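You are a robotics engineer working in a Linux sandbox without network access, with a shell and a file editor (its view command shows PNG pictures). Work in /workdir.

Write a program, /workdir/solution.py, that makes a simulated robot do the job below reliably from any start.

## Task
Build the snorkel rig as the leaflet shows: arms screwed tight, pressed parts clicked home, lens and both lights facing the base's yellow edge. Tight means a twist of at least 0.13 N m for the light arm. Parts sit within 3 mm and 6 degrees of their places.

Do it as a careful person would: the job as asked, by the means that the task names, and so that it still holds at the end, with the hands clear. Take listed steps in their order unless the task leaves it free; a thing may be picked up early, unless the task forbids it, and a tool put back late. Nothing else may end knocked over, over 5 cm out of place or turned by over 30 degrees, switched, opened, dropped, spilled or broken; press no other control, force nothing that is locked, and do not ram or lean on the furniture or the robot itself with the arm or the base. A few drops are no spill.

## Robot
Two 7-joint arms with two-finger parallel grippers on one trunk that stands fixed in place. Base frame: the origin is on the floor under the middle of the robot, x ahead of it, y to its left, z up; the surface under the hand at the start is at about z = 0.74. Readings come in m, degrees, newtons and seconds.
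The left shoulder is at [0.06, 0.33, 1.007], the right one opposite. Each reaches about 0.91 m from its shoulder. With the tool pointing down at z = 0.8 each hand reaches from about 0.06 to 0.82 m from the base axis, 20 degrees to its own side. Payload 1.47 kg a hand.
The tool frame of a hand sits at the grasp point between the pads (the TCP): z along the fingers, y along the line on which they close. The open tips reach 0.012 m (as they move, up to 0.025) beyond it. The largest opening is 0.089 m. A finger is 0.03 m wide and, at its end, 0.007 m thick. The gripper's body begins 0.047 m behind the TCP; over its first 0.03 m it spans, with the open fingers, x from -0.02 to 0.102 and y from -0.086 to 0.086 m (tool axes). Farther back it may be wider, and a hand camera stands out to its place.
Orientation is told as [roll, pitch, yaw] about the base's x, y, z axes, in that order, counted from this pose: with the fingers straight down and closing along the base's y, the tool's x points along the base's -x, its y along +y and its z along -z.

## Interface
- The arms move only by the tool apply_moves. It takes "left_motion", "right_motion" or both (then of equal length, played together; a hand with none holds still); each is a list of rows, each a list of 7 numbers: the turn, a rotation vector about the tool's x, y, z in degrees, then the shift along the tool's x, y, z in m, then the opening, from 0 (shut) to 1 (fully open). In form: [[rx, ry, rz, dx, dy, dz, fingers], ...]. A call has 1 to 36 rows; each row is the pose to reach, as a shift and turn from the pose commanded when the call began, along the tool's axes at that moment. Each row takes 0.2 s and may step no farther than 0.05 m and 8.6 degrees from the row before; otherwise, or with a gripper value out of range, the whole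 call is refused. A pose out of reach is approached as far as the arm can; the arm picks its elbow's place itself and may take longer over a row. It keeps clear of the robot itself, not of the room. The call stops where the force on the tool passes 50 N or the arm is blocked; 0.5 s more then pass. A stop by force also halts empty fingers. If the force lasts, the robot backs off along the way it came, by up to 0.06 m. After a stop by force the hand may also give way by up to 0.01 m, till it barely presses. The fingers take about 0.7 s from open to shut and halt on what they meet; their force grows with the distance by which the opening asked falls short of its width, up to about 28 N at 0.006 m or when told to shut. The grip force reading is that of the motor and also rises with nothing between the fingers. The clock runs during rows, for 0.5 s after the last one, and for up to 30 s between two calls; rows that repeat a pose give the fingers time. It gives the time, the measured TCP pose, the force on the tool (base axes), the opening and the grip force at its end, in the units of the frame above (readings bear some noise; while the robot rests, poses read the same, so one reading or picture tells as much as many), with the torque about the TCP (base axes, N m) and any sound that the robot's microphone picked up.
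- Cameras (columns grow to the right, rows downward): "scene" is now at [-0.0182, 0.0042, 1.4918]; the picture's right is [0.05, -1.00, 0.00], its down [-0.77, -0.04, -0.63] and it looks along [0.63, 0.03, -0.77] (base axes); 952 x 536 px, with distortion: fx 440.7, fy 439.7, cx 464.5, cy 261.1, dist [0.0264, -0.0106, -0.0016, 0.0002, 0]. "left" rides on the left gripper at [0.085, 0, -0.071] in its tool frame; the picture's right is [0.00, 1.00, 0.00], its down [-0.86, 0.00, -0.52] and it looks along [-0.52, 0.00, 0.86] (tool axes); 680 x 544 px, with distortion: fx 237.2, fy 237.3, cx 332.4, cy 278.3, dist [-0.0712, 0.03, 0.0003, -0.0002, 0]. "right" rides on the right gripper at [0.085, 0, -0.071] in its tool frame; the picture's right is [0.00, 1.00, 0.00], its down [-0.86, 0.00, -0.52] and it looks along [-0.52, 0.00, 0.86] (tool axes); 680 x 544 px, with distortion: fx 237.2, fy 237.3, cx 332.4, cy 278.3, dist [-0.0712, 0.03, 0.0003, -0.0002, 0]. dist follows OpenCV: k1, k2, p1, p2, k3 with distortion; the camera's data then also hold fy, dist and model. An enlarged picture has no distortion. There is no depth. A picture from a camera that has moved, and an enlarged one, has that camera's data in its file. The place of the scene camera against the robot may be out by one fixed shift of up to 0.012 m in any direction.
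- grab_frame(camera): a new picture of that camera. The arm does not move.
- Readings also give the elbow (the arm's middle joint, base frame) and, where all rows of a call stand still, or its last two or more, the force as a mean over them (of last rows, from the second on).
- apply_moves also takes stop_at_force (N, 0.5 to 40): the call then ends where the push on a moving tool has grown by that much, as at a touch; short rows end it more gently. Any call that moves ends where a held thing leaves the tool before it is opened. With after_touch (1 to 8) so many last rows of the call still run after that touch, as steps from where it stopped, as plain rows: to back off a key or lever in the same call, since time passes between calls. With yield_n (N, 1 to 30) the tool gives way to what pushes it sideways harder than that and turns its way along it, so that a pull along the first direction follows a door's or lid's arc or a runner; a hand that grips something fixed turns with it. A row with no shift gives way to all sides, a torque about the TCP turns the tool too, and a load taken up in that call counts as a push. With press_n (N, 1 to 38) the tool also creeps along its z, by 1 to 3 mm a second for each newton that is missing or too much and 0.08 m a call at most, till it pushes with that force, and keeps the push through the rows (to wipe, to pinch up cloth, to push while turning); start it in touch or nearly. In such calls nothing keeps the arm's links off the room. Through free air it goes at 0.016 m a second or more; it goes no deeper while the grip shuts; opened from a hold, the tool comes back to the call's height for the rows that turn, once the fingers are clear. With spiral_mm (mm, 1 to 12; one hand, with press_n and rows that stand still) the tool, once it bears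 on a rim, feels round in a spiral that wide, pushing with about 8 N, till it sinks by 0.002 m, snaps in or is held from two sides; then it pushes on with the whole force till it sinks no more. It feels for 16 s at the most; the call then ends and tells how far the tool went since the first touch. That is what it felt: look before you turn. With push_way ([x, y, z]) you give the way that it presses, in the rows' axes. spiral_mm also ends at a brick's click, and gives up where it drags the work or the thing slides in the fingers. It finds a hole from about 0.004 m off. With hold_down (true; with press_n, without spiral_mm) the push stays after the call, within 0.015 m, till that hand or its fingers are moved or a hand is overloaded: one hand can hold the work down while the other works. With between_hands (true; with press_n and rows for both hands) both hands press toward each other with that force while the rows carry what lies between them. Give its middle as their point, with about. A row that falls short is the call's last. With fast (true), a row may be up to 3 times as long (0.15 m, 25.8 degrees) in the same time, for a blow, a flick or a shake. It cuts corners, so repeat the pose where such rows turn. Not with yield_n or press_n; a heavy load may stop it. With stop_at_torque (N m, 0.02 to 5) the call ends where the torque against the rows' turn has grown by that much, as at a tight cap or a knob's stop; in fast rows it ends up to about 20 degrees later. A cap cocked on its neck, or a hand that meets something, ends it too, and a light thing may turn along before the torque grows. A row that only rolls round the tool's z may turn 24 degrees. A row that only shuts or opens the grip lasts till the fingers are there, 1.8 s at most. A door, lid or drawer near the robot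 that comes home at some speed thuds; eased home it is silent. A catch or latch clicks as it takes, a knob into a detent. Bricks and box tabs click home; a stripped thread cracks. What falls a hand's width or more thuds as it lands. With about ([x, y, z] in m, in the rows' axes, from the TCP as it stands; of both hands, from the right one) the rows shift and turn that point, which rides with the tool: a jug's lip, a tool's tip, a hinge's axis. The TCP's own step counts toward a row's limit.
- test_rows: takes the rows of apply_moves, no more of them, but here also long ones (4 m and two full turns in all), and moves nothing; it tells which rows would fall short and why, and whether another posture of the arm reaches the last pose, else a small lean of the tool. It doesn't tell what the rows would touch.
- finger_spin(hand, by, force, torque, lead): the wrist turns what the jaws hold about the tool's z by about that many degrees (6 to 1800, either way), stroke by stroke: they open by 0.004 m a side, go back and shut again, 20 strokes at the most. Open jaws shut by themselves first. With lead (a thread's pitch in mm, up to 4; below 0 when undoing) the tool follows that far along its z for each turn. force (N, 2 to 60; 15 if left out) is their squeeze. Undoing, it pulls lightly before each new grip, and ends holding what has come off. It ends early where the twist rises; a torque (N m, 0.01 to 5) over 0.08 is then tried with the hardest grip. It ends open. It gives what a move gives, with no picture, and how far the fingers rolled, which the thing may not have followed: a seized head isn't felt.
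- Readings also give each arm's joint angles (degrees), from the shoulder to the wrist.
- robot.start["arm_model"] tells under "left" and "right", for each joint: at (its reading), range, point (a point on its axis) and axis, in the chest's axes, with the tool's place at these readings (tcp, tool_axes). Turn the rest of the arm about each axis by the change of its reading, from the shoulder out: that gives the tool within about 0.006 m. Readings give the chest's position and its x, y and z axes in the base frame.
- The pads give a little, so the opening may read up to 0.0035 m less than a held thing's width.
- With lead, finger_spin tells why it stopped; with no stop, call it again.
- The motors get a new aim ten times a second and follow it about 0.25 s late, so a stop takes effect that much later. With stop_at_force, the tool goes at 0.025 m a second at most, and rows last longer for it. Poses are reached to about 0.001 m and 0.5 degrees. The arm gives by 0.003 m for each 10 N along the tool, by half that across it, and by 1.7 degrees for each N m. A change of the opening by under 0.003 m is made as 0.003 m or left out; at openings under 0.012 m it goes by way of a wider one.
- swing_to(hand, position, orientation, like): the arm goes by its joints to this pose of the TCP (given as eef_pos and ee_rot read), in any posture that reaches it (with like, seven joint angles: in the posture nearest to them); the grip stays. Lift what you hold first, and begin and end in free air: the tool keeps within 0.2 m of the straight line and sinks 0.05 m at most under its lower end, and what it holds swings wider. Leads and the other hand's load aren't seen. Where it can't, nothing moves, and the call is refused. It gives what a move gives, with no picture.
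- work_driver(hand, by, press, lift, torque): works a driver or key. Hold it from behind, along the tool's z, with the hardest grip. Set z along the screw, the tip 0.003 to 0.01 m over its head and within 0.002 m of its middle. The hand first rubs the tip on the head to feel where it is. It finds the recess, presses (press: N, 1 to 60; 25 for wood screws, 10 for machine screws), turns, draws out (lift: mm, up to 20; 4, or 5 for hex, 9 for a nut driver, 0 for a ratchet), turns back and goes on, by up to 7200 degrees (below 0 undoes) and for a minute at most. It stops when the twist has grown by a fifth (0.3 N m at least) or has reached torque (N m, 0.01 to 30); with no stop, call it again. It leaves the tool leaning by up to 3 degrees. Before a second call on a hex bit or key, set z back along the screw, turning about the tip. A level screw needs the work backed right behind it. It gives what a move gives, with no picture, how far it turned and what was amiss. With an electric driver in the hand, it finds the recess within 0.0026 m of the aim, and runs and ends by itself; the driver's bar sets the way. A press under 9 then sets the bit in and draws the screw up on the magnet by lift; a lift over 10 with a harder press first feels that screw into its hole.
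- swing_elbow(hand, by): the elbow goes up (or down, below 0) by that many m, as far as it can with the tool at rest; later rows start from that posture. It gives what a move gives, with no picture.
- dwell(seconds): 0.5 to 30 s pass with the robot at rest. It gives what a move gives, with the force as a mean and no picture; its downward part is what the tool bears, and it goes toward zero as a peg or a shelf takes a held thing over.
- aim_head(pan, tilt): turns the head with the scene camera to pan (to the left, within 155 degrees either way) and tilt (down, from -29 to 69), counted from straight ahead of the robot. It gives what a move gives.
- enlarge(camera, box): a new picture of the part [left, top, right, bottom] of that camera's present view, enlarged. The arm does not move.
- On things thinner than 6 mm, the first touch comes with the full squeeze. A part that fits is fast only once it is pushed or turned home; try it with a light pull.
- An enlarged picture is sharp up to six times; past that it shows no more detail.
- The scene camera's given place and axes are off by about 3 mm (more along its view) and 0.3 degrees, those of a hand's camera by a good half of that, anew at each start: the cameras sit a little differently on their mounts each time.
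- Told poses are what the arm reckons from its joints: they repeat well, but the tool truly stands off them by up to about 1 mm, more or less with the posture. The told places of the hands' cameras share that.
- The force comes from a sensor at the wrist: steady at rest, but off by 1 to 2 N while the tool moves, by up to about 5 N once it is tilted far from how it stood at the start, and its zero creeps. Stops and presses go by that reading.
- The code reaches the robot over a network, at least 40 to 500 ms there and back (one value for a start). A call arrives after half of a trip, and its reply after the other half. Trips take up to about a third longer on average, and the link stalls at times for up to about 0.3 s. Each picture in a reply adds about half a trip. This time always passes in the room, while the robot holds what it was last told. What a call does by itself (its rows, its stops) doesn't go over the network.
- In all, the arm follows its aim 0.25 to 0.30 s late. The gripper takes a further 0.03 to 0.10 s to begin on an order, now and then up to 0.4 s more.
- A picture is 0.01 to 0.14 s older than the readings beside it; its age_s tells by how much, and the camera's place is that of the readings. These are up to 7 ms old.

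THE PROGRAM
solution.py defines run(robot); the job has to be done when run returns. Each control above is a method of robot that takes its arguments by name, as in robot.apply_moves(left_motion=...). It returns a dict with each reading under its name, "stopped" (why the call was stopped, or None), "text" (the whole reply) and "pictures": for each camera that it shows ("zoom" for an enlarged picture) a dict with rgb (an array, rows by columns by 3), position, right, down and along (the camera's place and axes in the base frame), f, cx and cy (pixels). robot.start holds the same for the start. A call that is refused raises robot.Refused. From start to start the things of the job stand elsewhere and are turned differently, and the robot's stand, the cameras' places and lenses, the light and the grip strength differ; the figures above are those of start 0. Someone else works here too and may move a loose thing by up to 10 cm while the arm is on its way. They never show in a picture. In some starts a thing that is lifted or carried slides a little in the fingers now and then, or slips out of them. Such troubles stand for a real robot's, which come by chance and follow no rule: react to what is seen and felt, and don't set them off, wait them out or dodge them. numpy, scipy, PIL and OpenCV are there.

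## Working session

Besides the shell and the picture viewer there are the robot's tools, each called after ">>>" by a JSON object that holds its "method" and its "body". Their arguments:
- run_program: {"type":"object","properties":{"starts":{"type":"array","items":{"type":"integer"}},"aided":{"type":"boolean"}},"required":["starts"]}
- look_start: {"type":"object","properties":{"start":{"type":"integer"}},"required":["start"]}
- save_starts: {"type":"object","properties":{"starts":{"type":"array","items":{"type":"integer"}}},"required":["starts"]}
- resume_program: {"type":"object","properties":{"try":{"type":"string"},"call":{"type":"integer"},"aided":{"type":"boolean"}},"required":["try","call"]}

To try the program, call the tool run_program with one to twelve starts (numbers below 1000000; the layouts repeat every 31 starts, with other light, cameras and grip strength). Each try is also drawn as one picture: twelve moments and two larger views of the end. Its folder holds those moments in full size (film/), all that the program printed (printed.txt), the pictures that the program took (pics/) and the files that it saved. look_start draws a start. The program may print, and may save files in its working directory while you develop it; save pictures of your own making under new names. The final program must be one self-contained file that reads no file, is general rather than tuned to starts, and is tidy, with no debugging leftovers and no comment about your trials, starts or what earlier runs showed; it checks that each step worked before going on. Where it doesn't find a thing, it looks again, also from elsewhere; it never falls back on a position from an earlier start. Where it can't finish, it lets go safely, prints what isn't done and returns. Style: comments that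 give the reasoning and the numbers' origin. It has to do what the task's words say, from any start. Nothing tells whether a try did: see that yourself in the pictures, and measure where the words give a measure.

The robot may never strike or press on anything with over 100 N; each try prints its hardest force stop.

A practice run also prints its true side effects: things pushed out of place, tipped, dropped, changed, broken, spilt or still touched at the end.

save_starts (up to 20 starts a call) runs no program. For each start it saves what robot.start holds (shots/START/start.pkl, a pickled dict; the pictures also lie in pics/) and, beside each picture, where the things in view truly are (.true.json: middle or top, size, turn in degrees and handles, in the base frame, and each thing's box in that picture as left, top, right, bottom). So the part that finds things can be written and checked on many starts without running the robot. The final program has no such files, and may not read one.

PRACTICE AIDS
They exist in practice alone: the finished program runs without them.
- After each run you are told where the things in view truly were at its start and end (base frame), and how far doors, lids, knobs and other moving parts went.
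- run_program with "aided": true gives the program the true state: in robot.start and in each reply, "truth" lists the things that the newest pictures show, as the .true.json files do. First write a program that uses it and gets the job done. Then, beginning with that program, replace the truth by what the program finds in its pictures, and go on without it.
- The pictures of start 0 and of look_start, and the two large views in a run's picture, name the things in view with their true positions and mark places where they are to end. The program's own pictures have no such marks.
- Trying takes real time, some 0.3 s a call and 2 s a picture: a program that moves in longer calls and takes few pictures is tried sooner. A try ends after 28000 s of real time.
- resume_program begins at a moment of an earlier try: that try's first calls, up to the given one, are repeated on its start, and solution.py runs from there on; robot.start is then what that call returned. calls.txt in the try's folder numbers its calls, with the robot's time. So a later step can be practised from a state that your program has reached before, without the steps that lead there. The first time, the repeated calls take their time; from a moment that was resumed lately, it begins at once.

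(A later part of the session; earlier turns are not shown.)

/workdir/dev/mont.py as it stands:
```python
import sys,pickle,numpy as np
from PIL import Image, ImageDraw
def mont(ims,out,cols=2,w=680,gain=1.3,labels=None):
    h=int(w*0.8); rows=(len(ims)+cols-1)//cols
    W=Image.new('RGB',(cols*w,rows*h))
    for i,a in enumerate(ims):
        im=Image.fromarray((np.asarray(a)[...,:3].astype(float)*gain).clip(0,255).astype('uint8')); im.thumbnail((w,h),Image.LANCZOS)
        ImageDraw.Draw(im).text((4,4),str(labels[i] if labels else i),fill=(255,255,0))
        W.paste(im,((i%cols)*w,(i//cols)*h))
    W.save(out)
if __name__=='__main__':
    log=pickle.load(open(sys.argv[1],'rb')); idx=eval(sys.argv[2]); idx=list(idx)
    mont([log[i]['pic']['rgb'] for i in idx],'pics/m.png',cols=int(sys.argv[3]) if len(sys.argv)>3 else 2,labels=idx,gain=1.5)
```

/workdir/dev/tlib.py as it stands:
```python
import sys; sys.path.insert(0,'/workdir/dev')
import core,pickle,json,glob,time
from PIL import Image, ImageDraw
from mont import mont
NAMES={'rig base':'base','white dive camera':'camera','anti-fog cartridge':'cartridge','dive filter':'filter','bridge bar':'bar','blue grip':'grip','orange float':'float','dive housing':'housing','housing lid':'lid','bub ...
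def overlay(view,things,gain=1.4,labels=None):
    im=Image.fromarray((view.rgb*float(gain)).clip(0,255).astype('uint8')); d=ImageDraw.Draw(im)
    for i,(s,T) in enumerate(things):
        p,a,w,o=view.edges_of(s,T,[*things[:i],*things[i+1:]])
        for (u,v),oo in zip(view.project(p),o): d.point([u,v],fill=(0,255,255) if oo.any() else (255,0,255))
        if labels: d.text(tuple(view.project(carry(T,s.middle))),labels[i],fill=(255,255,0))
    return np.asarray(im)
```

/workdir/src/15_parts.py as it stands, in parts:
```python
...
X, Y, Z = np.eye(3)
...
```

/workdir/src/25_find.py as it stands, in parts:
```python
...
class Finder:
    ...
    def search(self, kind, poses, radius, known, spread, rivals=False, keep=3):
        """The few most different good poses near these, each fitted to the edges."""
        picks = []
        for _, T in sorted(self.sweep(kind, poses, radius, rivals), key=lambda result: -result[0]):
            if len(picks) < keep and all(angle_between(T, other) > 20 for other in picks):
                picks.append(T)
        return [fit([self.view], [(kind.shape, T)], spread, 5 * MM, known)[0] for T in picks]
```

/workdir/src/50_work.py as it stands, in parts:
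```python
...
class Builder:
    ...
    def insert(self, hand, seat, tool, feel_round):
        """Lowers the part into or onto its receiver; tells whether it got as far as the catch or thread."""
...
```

```bash
cd /workdir && W=420 dev/lg 014_start5 | grep -v -E "^[0-9c]* (rig|mouth|update|set up|mount)|apply " | cut -c1-420; echo; dev/lg 014_start4 | sed -n '9,40p' | grep -v test | cut -c1-170
```

```text
32c15 go r [457 -124 900]y-89l[0 0] 17s 
32c16 inspect base r [451.2 -115.2 740 ]y-179.1l0.1 d[-5.5 9.7 0 ]r[0.1 -0.2 -0.1] 0.86 err[-0.9 -0.3 0 ]y-0t0/0 #2
32c16 home left [-150.4 60.2 145.5 127.1 -30.8 105.9 41.6] [-0.128, 0.471, 1.1899]
32c16 home right [-57.4 32.7 92.7 125.7 -37.9 61.8 -35 ] [0.1881, -0.4331, 1.2551]
38c18 test ok {'stopped': None, 'text': 'every row is in reach', 'every row is in reach': ''}
38c19 test bad {'stopped': None, 'text': 'left hand would fall short: row 2 (row 2: the arm is stretched; short by 0.272 m and 0.0 degrees; no clear posture reaches the last pose from here)', 'left hand would fall short': 'row 2 (row 2: the arm is stretched; short by 0.272 m and 0.0 degrees; no clear posture reaches the last pose from here)'}
38c19 route grip 0.1s r0(0.2)d42w29 r0(0.2)d42w29
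42c20 go r [622 -90 868]y-150l[0 0] 4s 
43c22 inspect grip r [622.1 -89.6 740.6]y29.6l0.2 d[-0.1 0.4 0.5]r[0.1 0.4 -0.4] 0.82 err[0.2 -0.6 1.1]t0/0 #3
47c25 inspect grip r d[0 0.3 0 ]r[-0.2 0.1 0.2] 0.81 err[0.2 -0.3 1.1]t0/0 #4
51c28 joints [-124.4 -43.6 136.4 87.6 32.4 62.5 -25 ]
54c29 go r [533 -84 942]y-149l[0 0] 2s 
54c29 joints [-105.4 -20.7 126.4 104.2 18.7 64.2 -16.2]
54c32 hold grip w26.9 d[0.2 0.1 -0.2]r[-0.7 -0.6 0 ] [0.79 0.82] err[0.6 0.8 0.6]t1/1 #5
57c33 --- full (0, 0) tool x [0.86 0.52 0 ]
60c34 on [0.3 -0.1 83.4] tilt [-0.31 -0.07] F [-0.1 0.1 -0.3] T [-0.03 -0.02 -0.01] w29.7 28.1 None
63c35 step [0.7 -0.3 67.7] tilt [-0.31 -0.07] F [0.1 0.2 -0.2] T [0 -0.01 -0.01] w29.7 27.9 None
65c36 step [0.8 -0.1 51.9] tilt [-0.31 -0.07] F [0.2 0 -0.3] T [0.01 0.01 -0.01] w29.7 27.7 None
68c37 step [0.6 0.1 35.9] tilt [-0.31 -0.07] F [0.5 0.5 -0.6] T [-0.02 -0.01 -0.01] w29.7 27.8 None
70c38 step [0.6 -0.1 20.2] tilt [-0.31 -0.07] F [0.4 0.3 -0.5] T [-0.02 0 0 ] w29.7 27.5 None
72c39 step [0.8 -0.2 4 ] tilt [-0.22 -0.02] F [0.6 0.3 0.2] T [-0.01 0 0 ] w29.7 28.2 None
73c40 upright [0.8 -0.2 3.9] tilt [-0.22 -0.02] F [0.6 0.2 -0.2] T [0 0 0] w29.7 27.9 None
83c42 out [0.3 -0.4 124.3] tilt [-0.22 -0.02] F [-0.1 0.2 -0.4] T [-0.03 -0.01 -0.01] w29.7 27.8 None
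83c45 hold grip w29.7 d[2.5 -0.6 -1.4]r[0.2 -2.6 -0.3] [0.85] err[1.4 1.4 2.1]t0/3 #8
84c46 --- full (1.5, 0) tool x [0.86 0.52 0 ]
87c47 hit [2.1 -0.9 92.6] tilt [1.05 0.4 ] F [2.9 0.6 -0.3] T [0.05 -0.15 0 ] w29.7 28.2 the force on the tool change
87c47 on [2.1 -0.9 92.6] tilt [1.05 0.4 ] F [2.9 0.6 -0.3] T [0.05 -0.15 0 ] w29.7 28.2 the force on the tool change
90c48 step [2 -1.2 77.9] tilt [1.27 0.41] F [3 1.7 2 ] T [0.1 -0.17 0 ] w29.7 28.3 None
92c49 step [2.5 -0.9 63 ] tilt [1.13 0.45] F [2.4 1.6 3.1] T [-0.01 -0.1 -0.01] w29.7 28.0 None
94c50 step [2.5 -0.4 47.8] tilt [0.96 0.35] F [3.6 1.4 4.2] T [-0.1 -0.11 0 ] w29.7 27.7 None
97c51 step [2.5 -0.4 31.9] tilt [0.99 0.48] F [2.4 2.5 4.1] T [-0.12 -0.06 -0.01] w29.7 28.3 None
99c52 step [2.7 -0.2 15 ] tilt [0.99 0.49] F [2.9 2.6 3.2] T [-0.1 -0.07 0 ] w29.7 28.0 None
100c53 upright [1.5 -0.4 14 ] tilt [0.05 -0.09] F [4.5 1.3 1.4] T [0.01 0.03 -0.01] w29.7 28.2 None
109c55 out [0.1 -0.4 123.8] tilt [-0.09 -0.05] F [0.1 -0.1 -0.2] T [0.02 0.01 0 ] w29.7 28.6 None
109c58 hold grip w29.7 d[0.6 0 1 ]r[-0.2 -1.3 0 ] [0.79 0.87] err[0.3 0.6 1.2]t0/1 #11
112c59 --- light (1.5, 0) tool x [0.86 0.5 0 ]
116c60 on [1.6 -1.5 85.3] tilt [1.32 0.32] F [2.2 1.2 1.8] T [0.1 -0.15 0 ] w29.7 27.5 None
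116c61 light [0.9 -2.1 84 ] tilt [0.88 0.87] F [0 -0.2 0 ] T [0.03 0.01 0.01] w29.7 3.9 None
119c62 step [1.5 -1 68.8] tilt [0.93 0.78] F [0.5 0.5 0.8] T [0.03 -0.03 0 ] w29.7 4.5 None
121c63 step [1.5 -1.4 53.7] tilt [1.17 0.58] F [1.9 2.7 2.4] T [0.06 -0.06 -0.01] w29.0 4.6 None
124c64 step [1.4 -1.4 36.7] tilt [1.02 0.83] F [1 2.5 1.2] T [0.04 -0.04 0.01] w29.7 4.8 None
126c65 step [1.4 -1.2 20.8] tilt [1.02 0.83] F [0.2 2.9 1.9] T [0.01 -0.04 0 ] w29.7 4.0 None
129c66 step [0.9 -1.2 5.2] tilt [0.93 0.78] F [0.5 2.8 2.1] T [0.01 -0.03 0 ] w29.7 4.4 None
130c67 firm [0.9 -1.2 4.7] tilt [0.93 0.78] F [0.7 2.8 2.1] T [0.01 -0.03 -0.01] w29.7 27.0 None
131c68 upright [0.7 -0.6 4 ] tilt [-0.19 0.12] F [0.1 0.5 -0.2] T [0.08 0 -0.01] w29.7 26.1 None
140c70 out [-0.1 0.5 124.8] tilt [-0.36 0.02] F [0 -0.1 -0.3] T [0.01 0.01 -0.02] w29.7 26.4 None
140c73 hold grip w29.7 d[3.2 -0.2 -1.4]r[-0.4 -1.8 -0.2] [0.86] err[1.3 0.3 0.9]t1/2 SLID #14
145c76 released [0.2 0 91.9] tilt [-0.21 -0.24] F [-0.2 0 0.5] T [0.01 -0.03 -0.01] w38.5 0.0 None
146c78 verify grip d[-0.9 -1.9 4.1]r[0.1 -0.8 0 ] [0.92 0.78] err[0.4 1.4 3.5]t0/1 #17
150c79 joints [-147.4 61.8 145.1 126.5 -32.1 107.4 43.5]
150c79 route grip 0.1s l0(0.2)d42w29 l0(0.2)d42w29
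153c80 go l [459 352 868]y180l[0 0] 3s 
154c82 inspect grip l [460.1 347.6 741 ]y179.9l0.4 d[1.4 -4 1 ]r[0 0.4 -0.1] 0.84 err[1.4 -1.4 1.5]t0/0 #18
158c85 inspect grip l d[-0.5 0.6 -0.4]r[0.4 0.3 -0.1] 0.78 err[0.9 -0.8 1.1]t0/1 #19
162c88 joints [-93.4 29.3 92.2 138.2 -38.9 51.2 26.3]
165c89 go l [378 -100 942]y121l[0 0] 3s 
165c89 joints [-5.8 32.4 72.1 102.6 -32.8 69.9 16.6]
165c92 hold grip w27.3 d[-3.6 -0.5 2.7]r[-0.9 2.9 0.5] [0.86] err[-1.3 1.7 -1.7]t1/3 SLID #20
167c93 --- light (0, 1.5) tool x [0.5 -0.86 0 ]
171c94 hit [-1.6 2 86.7] tilt [-1.44 -0.71] F [-0.3 0.2 -0.1] T [0.03 -0.05 0 ] w29.7 28.0 the force on the tool changed
171c94 on [-1.6 2 86.7] tilt [-1.44 -0.71] F [-0.3 0.2 -0.1] T [0.03 -0.05 0 ] w29.7 28.0 the force on the tool changed
172c95 light [-1.4 1.4 87.8] tilt [-1.44 -0.71] F [-0.6 0.1 0.1] T [0 -0.08 0 ] w29.7 7.1 None
174c96 step [-1.1 2.1 71.4] tilt [-1.44 -0.71] F [0.4 -0.3 -0.3] T [0.05 0.06 -0.01] w29.7 6.6 None
177c97 step [-0.7 1.8 55.1] tilt [-1.44 -0.71] F [-0.2 -0.9 0.2] T [0.08 -0.05 0 ] w29.7 6.5 None
179c98 step [-0.9 1.4 40 ] tilt [-1.52 -0.76] F [0.9 -2.5 1.5] T [-0.03 -0.06 0 ] w29.7 7.2 None
182c99 step [-0.8 1.5 23 ] tilt [-1.44 -0.71] F [0 -0.8 -0.3] T [0.07 -0.02 0 ] w29.7 7.1 None
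184c100 step [-1.2 1.5 8 ] tilt [-1.52 -0.76] F [0.3 -2.5 1.1] T [-0.01 -0.07 -0.01] w29.7 7.1 None
185c101 firm [-0.8 1.8 6.9] tilt [-1.52 -0.76] F [0 -1.1 -0.2] T [0.01 -0.06 0 ] w29.7 26.3 None
186c102 upright [-0.5 0.7 7.4] tilt [-0.07 -0.27] F [-0.3 0.9 1.6] T [0.05 -0.04 0 ] w29.7 26.3 None
195c104 out [-0.6 0.2 124.4] tilt [-0.07 -0.27] F [-0.4 -0.3 -0.1] T [0.06 -0.05 -0.01] w29.7 26.6 None
195c107 hold grip w29.7 d[2.7 -0.3 -3.3]r[0 -2.7 -0.2] [0.91] err[1 -2.3 1.1]t1/3 SLID #23
197c108 --- yield (0, 1.5) tool x [0.51 -0.86 0 ]
200c109 on [-1.1 1.8 84.2] tilt [-1.43 -0.72] F [0.3 0.1 0.1] T [-0.03 -0.07 0.01] w29.7 26.0 None
202c110 step [-0.8 1.8 67.8] tilt [-1.43 -0.72] F [0.2 -0.1 -0.1] T [0 0 0.01] w29.7 26.3 None
205c111 step [-0.8 1.4 52.6] tilt [-1.43 -0.72] F [-0.1 -0.2 0.2] T [0.02 -0.07 0.01] w29.7 25.7 None
207c112 step [-0.6 1.4 36.7] tilt [-1.43 -0.72] F [0.2 -0.3 0.4] T [-0.01 -0.05 0 ] w29.7 26.3 None
210c113 step [-0.9 1.3 21.3] tilt [-1.43 -0.72] F [1.7 -0.8 1 ] T [0.03 -0.06 0 ] w29.7 26.1 None
212c114 step [-0.6 1.1 4.3] tilt [-1.43 -0.72] F [0.3 -0.2 -0.1] T [0.03 -0.03 0.01] w29.7 26.5 None
213c115 upright [0 0.4 4.4] tilt [0.02 -0.22] F [0.1 0.5 0.6] T [-0.09 -0.03 0.01] w29.7 26.0 None
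222c117 out [0 -0.1 121.8] tilt [0.15 -0.26] F [-0.5 -0.1 -0.2] T [0.02 -0.08 0 ] w29.7 25.7 None
222c120 hold grip w29.7 d[2.2 -0.1 0.1]r[0 -2.5 0 ] [0.9] err[0.4 -1.6 0.7]t1/2 #26
224c121 --- full (0, 1.5) tool x [0.5 -0.86 0 ]
227c122 hit [0.1 1.2 90.7] tilt [-1.38 -0.81] F [1.6 -1.1 0.1] T [-0.01 -0.07 0 ] w29.7 26.4 the force on the tool changed
227c122 on [0.1 1.2 90.7] tilt [-1.38 -0.81] F [1.6 -1.1 0.1] T [-0.01 -0.07 0 ] w29.7 26.4 the force on the tool changed
229c123 step [-0.1 1 76.6] tilt [-1.59 -1.05] F [2.4 -2.3 2.1] T [-0.06 -0.15 0.01] w29.7 25.9 None
232c124 step [0.1 0.8 60.5] tilt [-1.5 -0.99] F [2.7 -2 2.6] T [-0.02 -0.12 0 ] w29.7 25.9 None
234c125 step [0.2 0.5 45.6] tilt [-1.42 -0.95] F [2.9 -2.1 2.9] T [0.01 -0.08 0.01] w29.7 26.1 None
237c126 step [0.5 0.3 28.4] tilt [-1.47 -0.86] F [4 -3 2.1] T [0.06 0.01 0 ] w29.7 26.0 None
239c127 step [0.2 0.6 12.4] tilt [-1.34 -0.67] F [2.5 -2.3 1.8] T [-0.01 0.01 0.01] w29.7 26.5 None
240c128 upright [0.5 0 12 ] tilt [0.07 -0.31] F [2.7 -1.2 1.4] T [-0.14 -0.05 0 ] w29.7 26.1 None
249c130 out [-0.9 0.1 121.8] tilt [0.24 -0.21] F [0 0 -0.1] T [0 -0.01 0 ] w29.7 26.1 None
249c133 hold grip w29.7 d[2.1 0 0.1]r[0 -2 0] [0.91] err[1.8 -2.5 1.3]t0/2 #29
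256c136 released [-0.9 0.3 67.4] tilt [0.32 -0.16] F [-0.1 -0.2 0.8] T [0.02 -0.02 0 ] w37.4 0.0 None
257c138 verify grip d[-1 0.5 2.7]r[-0.2 -0.3 0 ] [0.96 0.72] err[1 -1.9 2.6]t0/0 #32
261c139 joints [-128.8 74.2 144.7 124.6 -39.7 119.3 57.9]
261c139 end cpu23

42c17 route grip 0.1s l0(0.2)d42w29 l0(0.2)d42w29
47c18 go l [630 128 868]y-180l[0 0] 5s 
48c20 inspect grip l [631.7 126.5 740.9]y-0.1l0.5 d[1.4 -1.8 0.8]r[-0.1 0.7 -0.1] 0.84 err[0 -1.4 1.4]t0/0 #3
53c23 inspect grip l d[-0.3 -0.1 -0.6]r[0.1 -0.1 -0.1] 0.77 err[-0.3 -1.5 0.7]t0/0 #4
59c26 joints [-127.4 -42.4 136.3 89.4 31.9 61.7 0.8]
61c27 go l [612 86 942]y148l[0 0] 2s 
61c27 joints [-125.8 -33.4 138.9 83.4 22.4 71.6 -21.6]
61c30 hold grip w27.3 d[0.3 -0.3 10.6]r[-0.5 -7.5 0 ] [0.7 0.83] err[0.2 -0.3 -9.5]t0/8 SLID #5
61c30 rig d[-0.5 -1.8 0.6]r[-0.2 -0.1 0.1] met0.70 err[-1.1 -1.1 0.5]y-0t0/0 #6
61c30 mouth base d[0.4 0.1 0 ]r[0 0 0] met0.59 #7
66c31 --- full (0, 0) tool x [0.85 -0.53 0 ]
69c32 hit [0 -0.5 94.6] tilt [0.14 0.03] F [0.2 0.2 0.4] T [-0.04 -0.05 0 ] w27.3 27.9 the force on the tool changed
69c32 on [0 -0.5 94.6] tilt [0.14 0.03] F [0.2 0.2 0.4] T [-0.04 -0.05 0 ] w27.3 27.9 the force on the tool changed
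72c33 step [4.1 -2.3 93.1] tilt [-0.4 -0.81] F [-0.1 0.6 0.6] T [-0.01 0.04 -0.01] w27.3 27.9 the force on the tool changed 
74c34 upright [0.2 0.4 93.5] tilt [0.11 0.17] F [-0.3 0.4 -0.3] T [-0.07 -0.04 0 ] w27.3 27.5 None
76c35 out [0.2 0.2 123.4] tilt [0.05 0.08] F [-0.1 0.3 -0.4] T [-0.05 -0.01 0 ] w27.3 27.8 None
76c38 hold grip w27.3 d[4.9 0 4.4]r[-0.2 -12.4 -0.2] [0.63 0.84] err[-3.5 0.9 -12.9]t8/12 SLID #8
76c38 rig d[0.1 -0.6 0.2]r[0.1 -0.1 -0.1] met0.71 err[-0.7 -1.8 0.7]y-0t0/0 #9
76c38 mouth base d[0 0.5 0 ]r[0 0 0] met0.66 #10
82c39 --- full (1.5, 0) tool x [0.84 -0.54 0 ]
85c40 hit [-1 -1.7 90.8] tilt [1.23 -0.67] F [0.2 -0.3 0.5] T [0.04 -0.04 0.01] w27.3 28.2 the force on the tool changed
85c40 on [-1 -1.7 90.8] tilt [1.23 -0.67] F [0.2 -0.3 0.5] T [0.04 -0.04 0.01] w27.3 28.2 the force on the tool changed
88c41 step [2.6 -3.8 88.7] tilt [0.83 -1.48] F [-0.3 0.2 1.1] T [0.02 0.01 0.01] w26.7 27.9 the force on the tool changed 
89c42 upright [0.5 -0.8 88.2] tilt [0.11 -0.19] F [0.1 -0.4 -0.1] T [0.07 0 0.01] w26.7 27.5 None
92c43 out [0.1 -0.3 121.7] tilt [0.06 -0.28] F [0 -0.2 -0.3] T [0.05 -0.01 0.01] w26.7 28.1 None
92c46 hold grip w26.7 d[5.4 -0.1 2.9]r[-0.1 -11.1 -0.1] [0.63 0.78] err[-9.6 5.4 -12.1]t15/11 SLID #11
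92c46 rig d[-0.9 0.2 0.1]r[0 0 0.4] met0.67 err[-1.6 -1.1 0.8]y-0t0/0 #12
92c46 mouth base d[-0.4 1.3 0.1]r[0 0 0] met0.63 #13
97c47 --- light (1.5, 0) tool x [0.85 -0.53 0 ]
100c48 hit [-0.5 -2.4 89.1] tilt [1.13 -0.83] F [0.4 -0.1 0.8] T [0.03 0.03 -0.01] w26.7 27.7 the force on the tool changed
```

```bash
cd /workdir && cat dev/ov.py | head -30; cat dev/fit3.py | head -70; wc -l dev/*.py | tail -50; python3 dev/ov.py 014_start5 3,4,5,8,20,17 3
```

```text
import sys,glob; sys.path.insert(0,'/workdir/dev')
from mont import *
run=sys.argv[1]; idx=list(eval(sys.argv[2])) if ',' in sys.argv[2] or 'range' in sys.argv[2] else [int(sys.argv[2])]
fs=[glob.glob(f'runs/{run}/ov/{i:03d}_*')[0] for i in idx]
cols=int(sys.argv[3]) if len(sys.argv)>3 else 2
mont([Image.open(f) for f in fs],'pics/m.png',cols=cols,w=min(680,1500//cols) if cols>1 else 1400,gain=1.0,labels=['']*len(fs))
exec(open('/workdir/dev/tlib.py').read()); exec(core.source('25')); exec(open('dev/bund2.py').read()); exec(open('dev/models.py').read())
np.set_printoptions(suppress=True,linewidth=200,precision=2)
HANGING=np.diag([-1.0,1,-1]); c,s_=np.cos(np.radians(31.15)),np.sin(np.radians(31.15))
NOM=pose((.085,0,-.071),np.array([[0,1,0],[-c,0,-s_],[-s_,0,c]]).T)
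def setp(v,P): v.told=P; v.pose=P; v.eye=P[:3,3]; return v
d=pickle.load(open('shots/1/start.pkl','rb')); M={}
for h in('left','right'):
    T,met=fit([setp(View(d['pictures'][h]),NOM)],[(finger_shape(89),np.eye(4))],stiffness(.17,(1.1,1.1,1.8),NOM[:3,:3]),4*MM); M[h]=inverse(T)@NOM
obs=[];objs={}
for l in pickle.load(open('runs/006_start1/log.pkl','rb')):
    n={'cart':'cartridge','post':'base'}.get(l['name'],l['name']); k=KINDS[n]
    E=pose(l['pos'],Rotation.from_euler('xyz',l['rot'],degrees=True).as_matrix()@HANGING); v=setp(View(l['pic']),E@M[l['hand']]); v.blockers=[(finger_shape(89),E)]
    t=min([t for t in l['truth'] if NAMES.get(t['name'])==n],key=lambda t:np.linalg.norm(np.array(t['centre'])-l['pos']))
    key=(n,tuple(t['centre']))
    if key not in objs:
        sh=mk(n,P0[n]); best=None
        Rs=[turn(UP,t['yaw']+a) for a in(0,180)] if n!='light' else [turn(UP,a)@turn(Y,b) for a in range(0,360,10) for b in(60,80,100,-60,-80,-100)]
        for R in Rs:
            T=pose(np.array(t['centre'])-R@sh.middle,R); r=fit([v],[(sh,T)],stiffness((.1,.1,2) if n not in('bar','light','filter') else 8,(2,2,.3)),3*MM)
            if best is None or r[1]>best[1]: best=r
        T=best[0]; flat=n not in('bar','light','filter','arm')
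        if flat: T=upright(*T[:2,3],TABLE_Z,yaw_of(T))
        objs[key]=dict(model=n,T=T,known=stiffness((.02,.02,3),(3,3,.05)) if flat else stiffness(5,(3,3,.5)),t=t); print(n,t['size'],t['centre'],t['tilt'],round(best[1],2))
    obs.append(dict(view=v,objs=[key],known=stiffness(.1,.35)))
params={k:dict(p) for k,p in P0.items()}
bundle(obs,objs,params,[2,1.5,1.2,1,.8,.6,.5,.5],fixed=[(m,k) for m in P0 for k in('b','cb','hb','pb') if m!='camera']+[('float','c'),('base','tc')])
for k,o in objs.items(): print(k[0],(carry(o['T'],mk(k[0],params[k[0]]).middle)-k[1])*1e3,round(lean_of(o['T']),1))
sel=eval(sys.argv[1]) if len(sys.argv)>1 else [5,12,20,24,25,27,31,33,17]
mont([overlay(obs[i]['view'],[(mk(objs[n]['model'],params[n[0]]),objs[n]['T']) for n in obs[i]['objs']]) for i in sel],'pics/m.png',cols=3,w=560,gain=1)
   55 dev/bund2.py
   65 dev/bundle.py
    8 dev/col2.py
   11 dev/colplot.py
   46 dev/colstat.py
    4 dev/core.py
    9 dev/ed.py
   48 dev/exp1.py
   19 dev/exp2.py
   15 dev/exp3.py
   13 dev/exp_common.py
   23 dev/fit1.py
   28 dev/fit2.py
   29 dev/fit3.py
   27 dev/fitfinger.py
   17 dev/furn.py
   50 dev/lib0.py
    4 dev/mkexp.py
   45 dev/models.py
   13 dev/mont.py
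   14 dev/names.py
   30 dev/ortho.py
    6 dev/ov.py
   54 dev/pmodels.py
   11 dev/reach0.py
   21 dev/reach1.py
   23 dev/t_cal.py
    8 dev/t_dbg.py
   12 dev/t_find.py
   46 dev/t_mock.py
   24 dev/t_plan.py
   25 dev/t_survey.py
   12 dev/tlib.py
   95 dev/trace.py
   43 dev/x_grip.py
  953 total
```

View /workdir/pics/m.png

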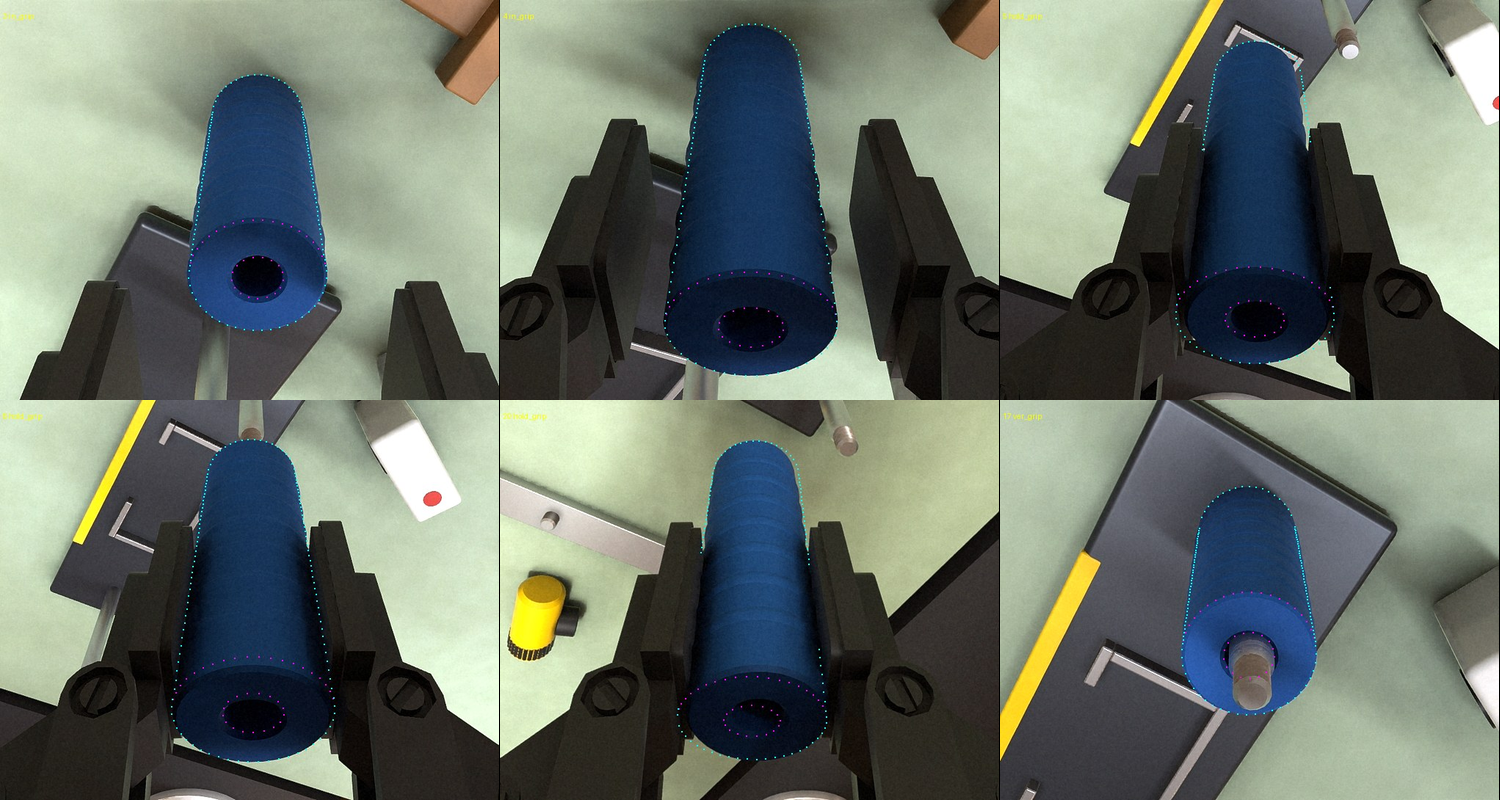

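```bash
cd /workdir && for s in 5 6; do dev/lg 013_start$s | grep -E "(hold|inspect|verify) (light|arm|level|float|bar|filter)" | cut -c1-135 | awk -v s=$s '{print s, $0}'; done | grep -E "light|hold" | head -80
```

```text
5 199c125 hold filter w4.9 d[-0.3 -0.2 1.1]r[0 0.1 0.6] [0.81] err[-1.5 0.8 -0.6]y-1t0/0 #32
5 212c134 hold filter w4.9 d[-1.7 0 1.3]r[-0.1 1.1 0.1] [0.83] err[-2.2 0.6 -2.5]y-0t0/2 #35
5 481c305 hold bar w28.0 d[-0.8 0 -0.8]r[-0.1 0.3 0.1] [0.6 0.6] err[-0.1 0.3 0.4]y0t1/0 #79
5 513c323 hold arm w15.7 d[-1.4 0 1.1]r[-0.2 1.5 0 ] [0.55 0.55] #86
5 541c345 hold arm w16.1 d[-1.1 0 1.1]r[0.4 -0.3 0 ] [0.52 0.52] #90
5 652c366 hold arm w16.1 d[-1.2 0 0.7]r[-0.4 0.3 0 ] [0.49 0.5 ] err[-0.3 -0.3 -0.2]t0/0 #96
5 784c386 hold float w45.8 d[-0.2 0 0.3]r[-0.5 0 -0.4] [0.88] err[-0.4 -0.7 0.6]t0/0 #102
5 797c394 hold float w45.8 d[0 0 0]r[0.1 0 0.1] [0.84] err[-0.3 -0.3 0.8]t0/0 #105
5 834c416 hold float w45.1 d[-0.4 0 -0.1]r[0.4 -0.3 -0.3] [0.92] err[0 0.1 0.2]t1/1 #109
5 870c435 hold float w45.1 d[0.1 0 -0.6]r[-0.2 0.1 0 ] [0.89] err[-0.2 0.6 0.7]t0/0 #115
5 905c454 hold float w45.8 d[0.1 0 -0.3]r[0.4 -0.4 0 ] [0.88] err[0 0 0.4]t0/0 #121
5 940c473 hold float w45.8 d[0.1 0 0.1]r[-0.3 0 -0.5] [0.91] err[-0.7 -0.4 0.6]t1/1 #127
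5 974c492 hold level w25.9 d[-0.5 0 0.3]r[0.1 -0.1 0 ] [0.6 0.61] err[-0.8 -0.3 -0.7]t0/0 #133
5 985c501 hold level w25.9 d[0 0 0]r[0 -0.2 0 ] [0.59 0.59] err[-1 -0.3 -0.2]t0/0 #136
5 1014c519 inspect light l [390.6 143.8 750.8]y-170.3l79.6 d[1.7 -2.1 -0.4]r[-0.1 -1.9 0.3] 0.92 err[0.7 -0.8 -0.1]t80/80 #140
5 1019c522 inspect light l d[-0.8 -0.4 -0.6]r[-0.2 0.5 0 ] 0.86 err[-0.1 -1.2 -0.7]t80/80 #141
5 1027c529 hold light w61.9 d[0 -0.1 -0.3]r[0.3 0.3 0.6] [0.88] err[-0.8 -1.1 0.3]y-0t1/1 #142
5 1043c541 verify light d[-0.2 -0.3 0.9]r[-0.6 1.7 0.3] [0.82 1 ] err[-1.3 -1.3 0.2]y-0t0/2 #145
5 1050c544 inspect light l [719.9 263.7 760.4]y14.5l98.2 d[0.1 -1.8 -0.9]r[1.9 -7.1 -0.2] 0.97 #146
5 1055c547 inspect light l [720.4 263.8 764.2]y18.8l106.5 d[-0.2 -0.1 0.6]r[-3.2 7.7 0.1] 0.95 #147
5 1060c550 inspect light l [727 266 735.9]y-162.3l46.8 d[1.6 0.7 -6.2]r[18.4 -56.8 0.4] 0.96 #148
5 1064c553 inspect light l [726.9 265.8 736.4]y-162.5l47.1 d[0 -0.2 0.4]r[-0.2 0.2 -0.1] 0.97 #149
5 1069c556 inspect light l d[-0.4 0.1 0.2]r[1.4 -2.5 -0.3] 0.94 #150
5 1079c563 hold light w61.9 d[0.2 -0.2 0 ]r[0 0 0.2] [0.87] #151
5 1094c575 verify light d[0.2 0.6 -8.8]r[-0.5 0 -1.7] [0.6 1 ] #154
6 190c117 hold filter w4.8 d[-1.6 0 1.6]r[-0.5 0.6 -0.3] [0.83] err[-1.2 1 -1.8]y0t1/1 #30
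6 204c126 hold filter w4.8 d[-1.4 0 1 ]r[0 0.9 0 ] [0.84] err[-1.9 0.9 -2.2]y0t1/1 #33
6 350c203 hold bar w28.1 d[-0.1 -0.1 0.1]r[0.2 -0.7 -0.1] [0.6 0.6] err[-0.3 -0.4 -0.8]y-0t0/1 #55
6 378c221 hold arm w16.1 d[0.5 -0.1 0.3]r[-0.5 -0.2 0 ] [0.48 0.5 ] #62
6 484c241 hold arm w15.6 d[0.7 -0.1 0 ]r[-0.3 -0.3 0 ] [0.52 0.52] err[0.3 -0.6 0.2]t0/1 #68
6 592c261 hold float w46.1 d[0.1 -0.1 0.3]r[0.2 -0.2 0 ] [0.86] err[-0.5 -0.2 1 ]t0/0 #74
6 631c280 hold float w46.1 d[-0.4 0 0.6]r[-0.5 0.1 -0.4] [0.91] err[0 -0.2 -0.2]t1/1 #80
6 667c299 hold float w45.6 d[-0.5 0 0.6]r[0.1 -0.1 0.1] [0.81] err[-0.1 -0.4 0.3]t0/0 #86
6 701c318 hold float w45.1 d[-0.4 0 0 ]r[0.2 -0.4 0 ] [0.88] err[-0.3 0.1 0.1]t0/0 #92
6 732c336 hold level w25.7 d[-0.4 0 0.3]r[0.4 0.2 0 ] [0.8] err[-0.2 -0.9 -0.3]t1/0 #98
6 742c345 hold level w25.7 d[0 0 0]r[0.1 0 0 ] [0.79 0.81] err[0.1 -0.3 -0.3]t0/0 #101
6 774c364 inspect light l [515.7 173.5 759.9]y78.4l97.3 d[1.1 -1.1 1.6]r[-15.2 0.9 -1.8] 0.86 err[0.1 1 2 ]t80/97 #105
6 780c367 inspect light l [516.9 173.2 750.6]y-90.2l78.7 d[0.6 -0.6 -2 ]r[18.5 -1.6 1.6] 0.93 err[0.6 0.4 0 ]t80/79 #106
6 784c370 inspect light l [516.8 173.3 750.7]y-91.1l79.6 d[-0.1 0.2 -0.3]r[-0.9 -0.2 0 ] 0.88 err[0.5 0.6 -0.2]t80/80 #107
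6 790c373 inspect light l d[-1 0.6 0.4]r[-9 0.9 -1.7] 0.85 err[-0.6 1.2 0.1]t80/89 #108
6 802c380 hold light w62.4 d[-0.6 0 0.3]r[-0.8 0.1 -0.2] [0.68 0.71] err[-1.5 0.7 1 ]y0t9/1 #109
6 814c389 hold light w62.4 d[-0.1 0 0.1]r[-0.1 0 -0.3] [0.64 0.69] err[-1.3 0.6 0.3]y0t8/0 #112
6 839c404 verify light d[-0.4 0.3 0.3]r[-0.3 0.4 1.2] [0.53 1 ] err[-0.3 -0.1 -0.2]y0t0/1 #115
```

```bash
cd /workdir && python3 - <<'E'
import sys,glob; sys.path.insert(0,'dev')
from mont import *
L=[(5,141),(5,142),(5,145),(5,147),(5,150),(5,151),(5,154),(6,108),(6,109),(6,62),(6,98),(6,30)]
mont([Image.open(glob.glob(f'runs/013_start{s}/ov/{i:03d}_*')[0]) for s,i in L],'pics/m.png',cols=4,w=440,gain=1.0,labels=['']*len(L))
E
```

```text
(no output)
```

View /workdir/pics/m.png

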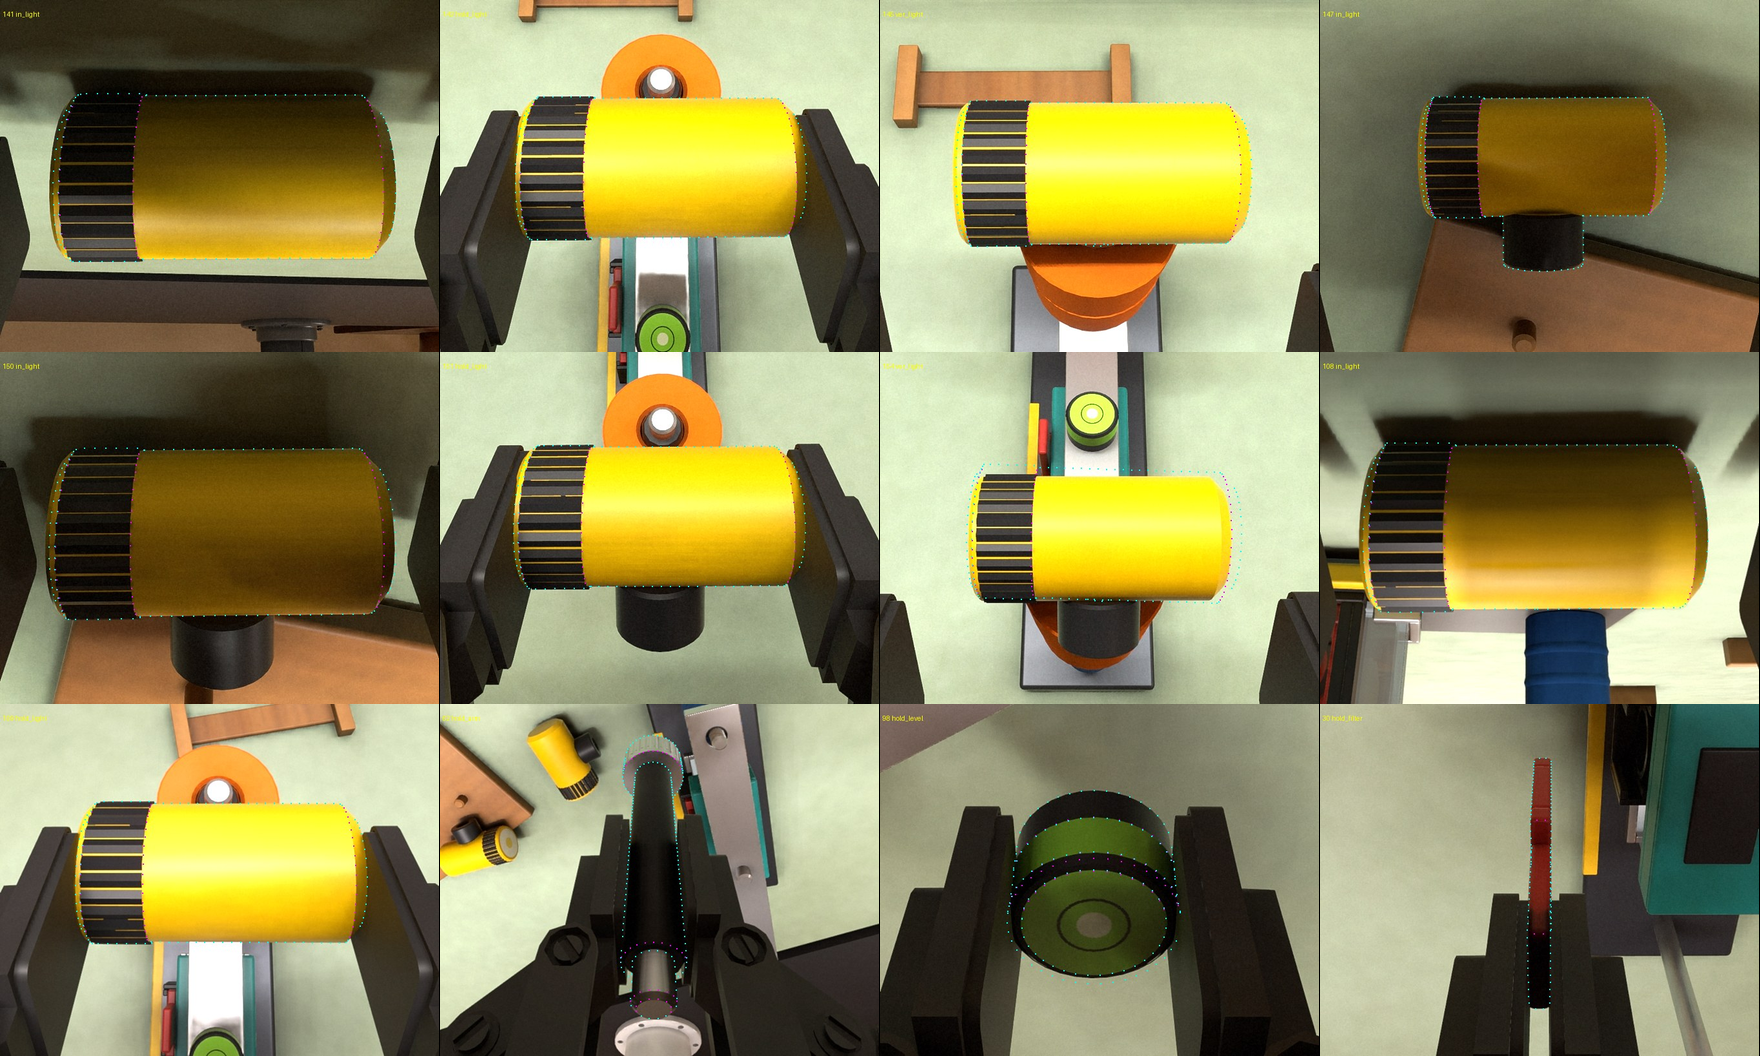

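```bash
cd /workdir && python3 - <<'E'
import re,glob,collections,numpy as np
S=collections.defaultdict(list); Z=collections.defaultdict(list)
for f in glob.glob('runs/01[34]_*/log.txt'):
    for l in open(f):
        m=re.search(r'\] (inspect|hold|verify) (\w+) .*?d\[([^\]]*)\]r\[([^\]]*)\] \[?\s*([0-9.]+)',l)
        if m:
            S[m[2],m[1]].append(float(m[5]))
            if m[1]!='inspect': Z[m[2],m[1]].append([*map(float,m[3].split()),*map(float,m[4].split())])
for k in sorted(S): 
    v=np.array(S[k]); print(*k,len(v),np.round([v.min(),np.median(v)],2),*( [np.round(np.median(Z[k],0),1),np.round(1.5*np.median(np.abs(Z[k]-np.median(Z[k],0)),0),1)] if k in Z else []))
E
for s in 5 6; do dev/lg 013_start$s | grep -E -B1 "finge " | cut -c1-260; done
```

```text
arm hold 5 [0.48 0.52] [-1.1  0.   0.7 -0.3 -0.2  0. ] [0.4 0.  0.6 0.2 0.1 0. ]
arm inspect 10 [0.75 0.81]
arm verify 4 [0.74 0.79] [-0.5 -0.4  2.3 -0.1 -0.2  0. ] [0.5 0.3 0.4 0.2 0.2 0. ]
bar hold 2 [0.6 0.6] [-0.4 -0.  -0.4  0.  -0.2  0. ] [0.5 0.1 0.7 0.2 0.8 0.2]
bar inspect 5 [0.65 0.85]
bar verify 2 [0.81 0.84] [-0.4 -0.4 -0.1  0.2 -0.8 -0.4] [0.6 0.4 0.2 0.1 0.1 0.4]
base inspect 8 [0.76 0.8 ]
camera hold 7 [0.79 0.82] [-0.3  0.   0.1  0.1  0.3  0. ] [0.6 0.2 0.3 0.3 0.8 0.2]
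camera inspect 16 [0.71 0.9 ]
camera verify 6 [0.82 0.9 ] [ 0.2  0.2 -0.5  1.  -0.3  0. ] [0.2 0.8 0.8 0.3 0.6 0.2]
cartridge hold 6 [0.8  0.91] [-0.4 -0.2  0.4 -0.2  0.2 -0.2] [0.5 0.1 0.2 0.4 0.6 0.2]
cartridge inspect 12 [0.91 0.98]
cartridge verify 6 [0.75 0.96] [ 0.1 -0.2  0.2  0.1  0.2 -0.2] [0.9 0.2 0.3 0.3 0.6 0.2]
filter hold 10 [0.81 0.85] [-0.8  0.   1.   0.   0.3  0. ] [1.  0.  1.  0.2 0.4 0.4]
filter inspect 12 [0.94 0.97]
filter verify 5 [0.9  0.95] [-1.1  0.1  0.6  0.1 -0.5 -0.3] [0.6 0.6 0.3 0.5 0.3 1.2]
float hold 10 [0.81 0.88] [-0.1  0.   0.   0.1 -0.   0. ] [0.3 0.  0.4 0.5 0.2 0.2]
float inspect 18 [0.79 0.86]
float verify 8 [0.86 0.92] [ 0.  -0.2  1.  -0.  -0.2  0. ] [0.2 0.6 0.5 0.3 0.2 0. ]
grip hold 62 [0.   0.81] [ 0.2  0.   0.2  0.  -0.6  0. ] [1.6 0.2 1.6 0.3 1.7 0.2]
grip inspect 41 [0.34 0.82]
grip verify 8 [0.47 0.93] [-0.4  0.2  3.  -0.2 -0.2  0. ] [1.  0.4 1.2 0.8 0.2 0. ]
housing hold 7 [0.72 0.84] [ 0.   0.  -0.4  0.   0.2  0. ] [0.3 0.  0.4 0.2 0.2 0.2]
housing inspect 14 [0.7  0.83]
housing verify 6 [0.75 0.86] [ 0.2  0.   0.6 -0.1 -0.2  0. ] [0.2 0.2 1.1 0.2 0.3 0.2]
level hold 4 [0.59 0.7 ] [-0.2  0.   0.2  0.1 -0.   0. ] [0.3 0.  0.2 0.1 0.2 0. ]
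level inspect 4 [0.64 0.84]
level verify 2 [0.87 0.89] [ 0.   0.6  0.5  0.1 -0.2  0.2] [0.6 0.1 0.6 0.2 0.1 0.2]
lid hold 9 [0.89 0.92] [ 0.   0.  -0.1  0.1 -0.1  0. ] [0.4 0.2 0.6 0.2 0.6 0.2]
lid inspect 12 [0.81 0.92]
lid verify 6 [0.9  0.95] [-0.2  0.   0.6 -0.  -0.4 -0. ] [0.9 0.6 0.6 0.1 0.9 0.3]
light hold 4 [0.64 0.78] [-0. -0.  0. -0.  0.  0.] [0.2 0.1 0.2 0.3 0.1 0.4]
light inspect 11 [0.85 0.93]
light verify 3 [0.53 0.6 ] [-0.2  0.3  0.3 -0.5  0.4  0.3] [0.3 0.4 0.9 0.1 0.6 1.3]
548c347 apply r d[0.2 -0.4 5.2] F[-0.1, -0.2, 0.4] Tz-0.01 w16.1 FORCE 
607c348 finge r {'by': 1080, 'lead': 1.25, 'torque': 0.19} d[-0.6 -0.9 1.5] F[0.7, -0.1, 0.0] Tz-0.01 w24.8 {'fingers rolled': 1060.0, 'strokes': 7}
607c348 text: ['fingers rolled: 1060.0', 'strokes: 7']
629c349 finge r {'by': 1080, 'lead': 1.25, 'torque': 0.19} d[-1.8 -2.3 1.7] F[0.7, 0.0, 0.0] Tz-0.01 w24.8 the twist at the wrist rose to the torque asked for {'fingers rolled': 48.0, 'strokes': 2}
--
658c368 apply l d[-0.6 0.6 4.4] F[-0.9, 1.0, -0.7] Tz-0.01 w16.1 FORCE 
720c369 finge l {'by': 1080, 'lead': 1.25, 'torque': 0.19} d[-1.1 1.2 1.1] F[0.4, -0.5, -0.8] Tz-0.01 w24.8 {'fingers rolled': 687.0, 'strokes': 9}
720c369 text: ['fingers rolled: 687.0', 'strokes: 9']
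763c370 finge l {'by': 1080, 'lead': 1.25, 'torque': 0.19} d[-1.5 1.6 -0.9] F[0.1, -0.3, -0.7] Tz0.0 w24.8 the twist at the wrist rose to the torque asked for {'fingers rolled': 418.0, 'strokes': 5}
385c223 apply l d[0.7 -0.2 5.8] F[0.7, -0.2, 0.3] Tz0.01 w16.1 FORCE 
444c224 finge l {'by': 1080, 'lead': 1.25, 'torque': 0.19} d[1.3 0 2.4] F[0.5, -0.1, -0.2] Tz0.01 w24.7 {'fingers rolled': 1060.0, 'strokes': 7}
444c224 text: ['fingers rolled: 1060.0', 'strokes: 7']
465c225 finge l {'by': 1080, 'lead': 1.25, 'torque': 0.19} d[1.5 0.8 2.5] F[0.3, -0.2, -0.2] Tz0.0 w24.7 the twist at the wrist rose to the torque asked for {'fingers rolled': 21.0, 'strokes': 2}
--
491c243 apply l d[0.6 0.6 5.9] F[0.8, 1.0, 0.1] Tz0.02 w15.6 FORCE 
549c244 finge l {'by': 1080, 'lead': 1.25, 'torque': 0.19} d[0.9 0.5 1.7] F[0.3, 0.1, -0.1] Tz0.01 w24.7 {'fingers rolled': 1060.0, 'strokes': 7}
549c244 text: ['fingers rolled: 1060.0', 'strokes: 7']
569c245 finge l {'by': 1080, 'lead': 1.25, 'torque': 0.19} d[1.2 0.2 1.4] F[0.2, 0.1, -0.2] Tz0.01 w24.7 the twist at the wrist rose to the torque asked for {'fingers rolled': 21.0, 'strokes': 2}
```

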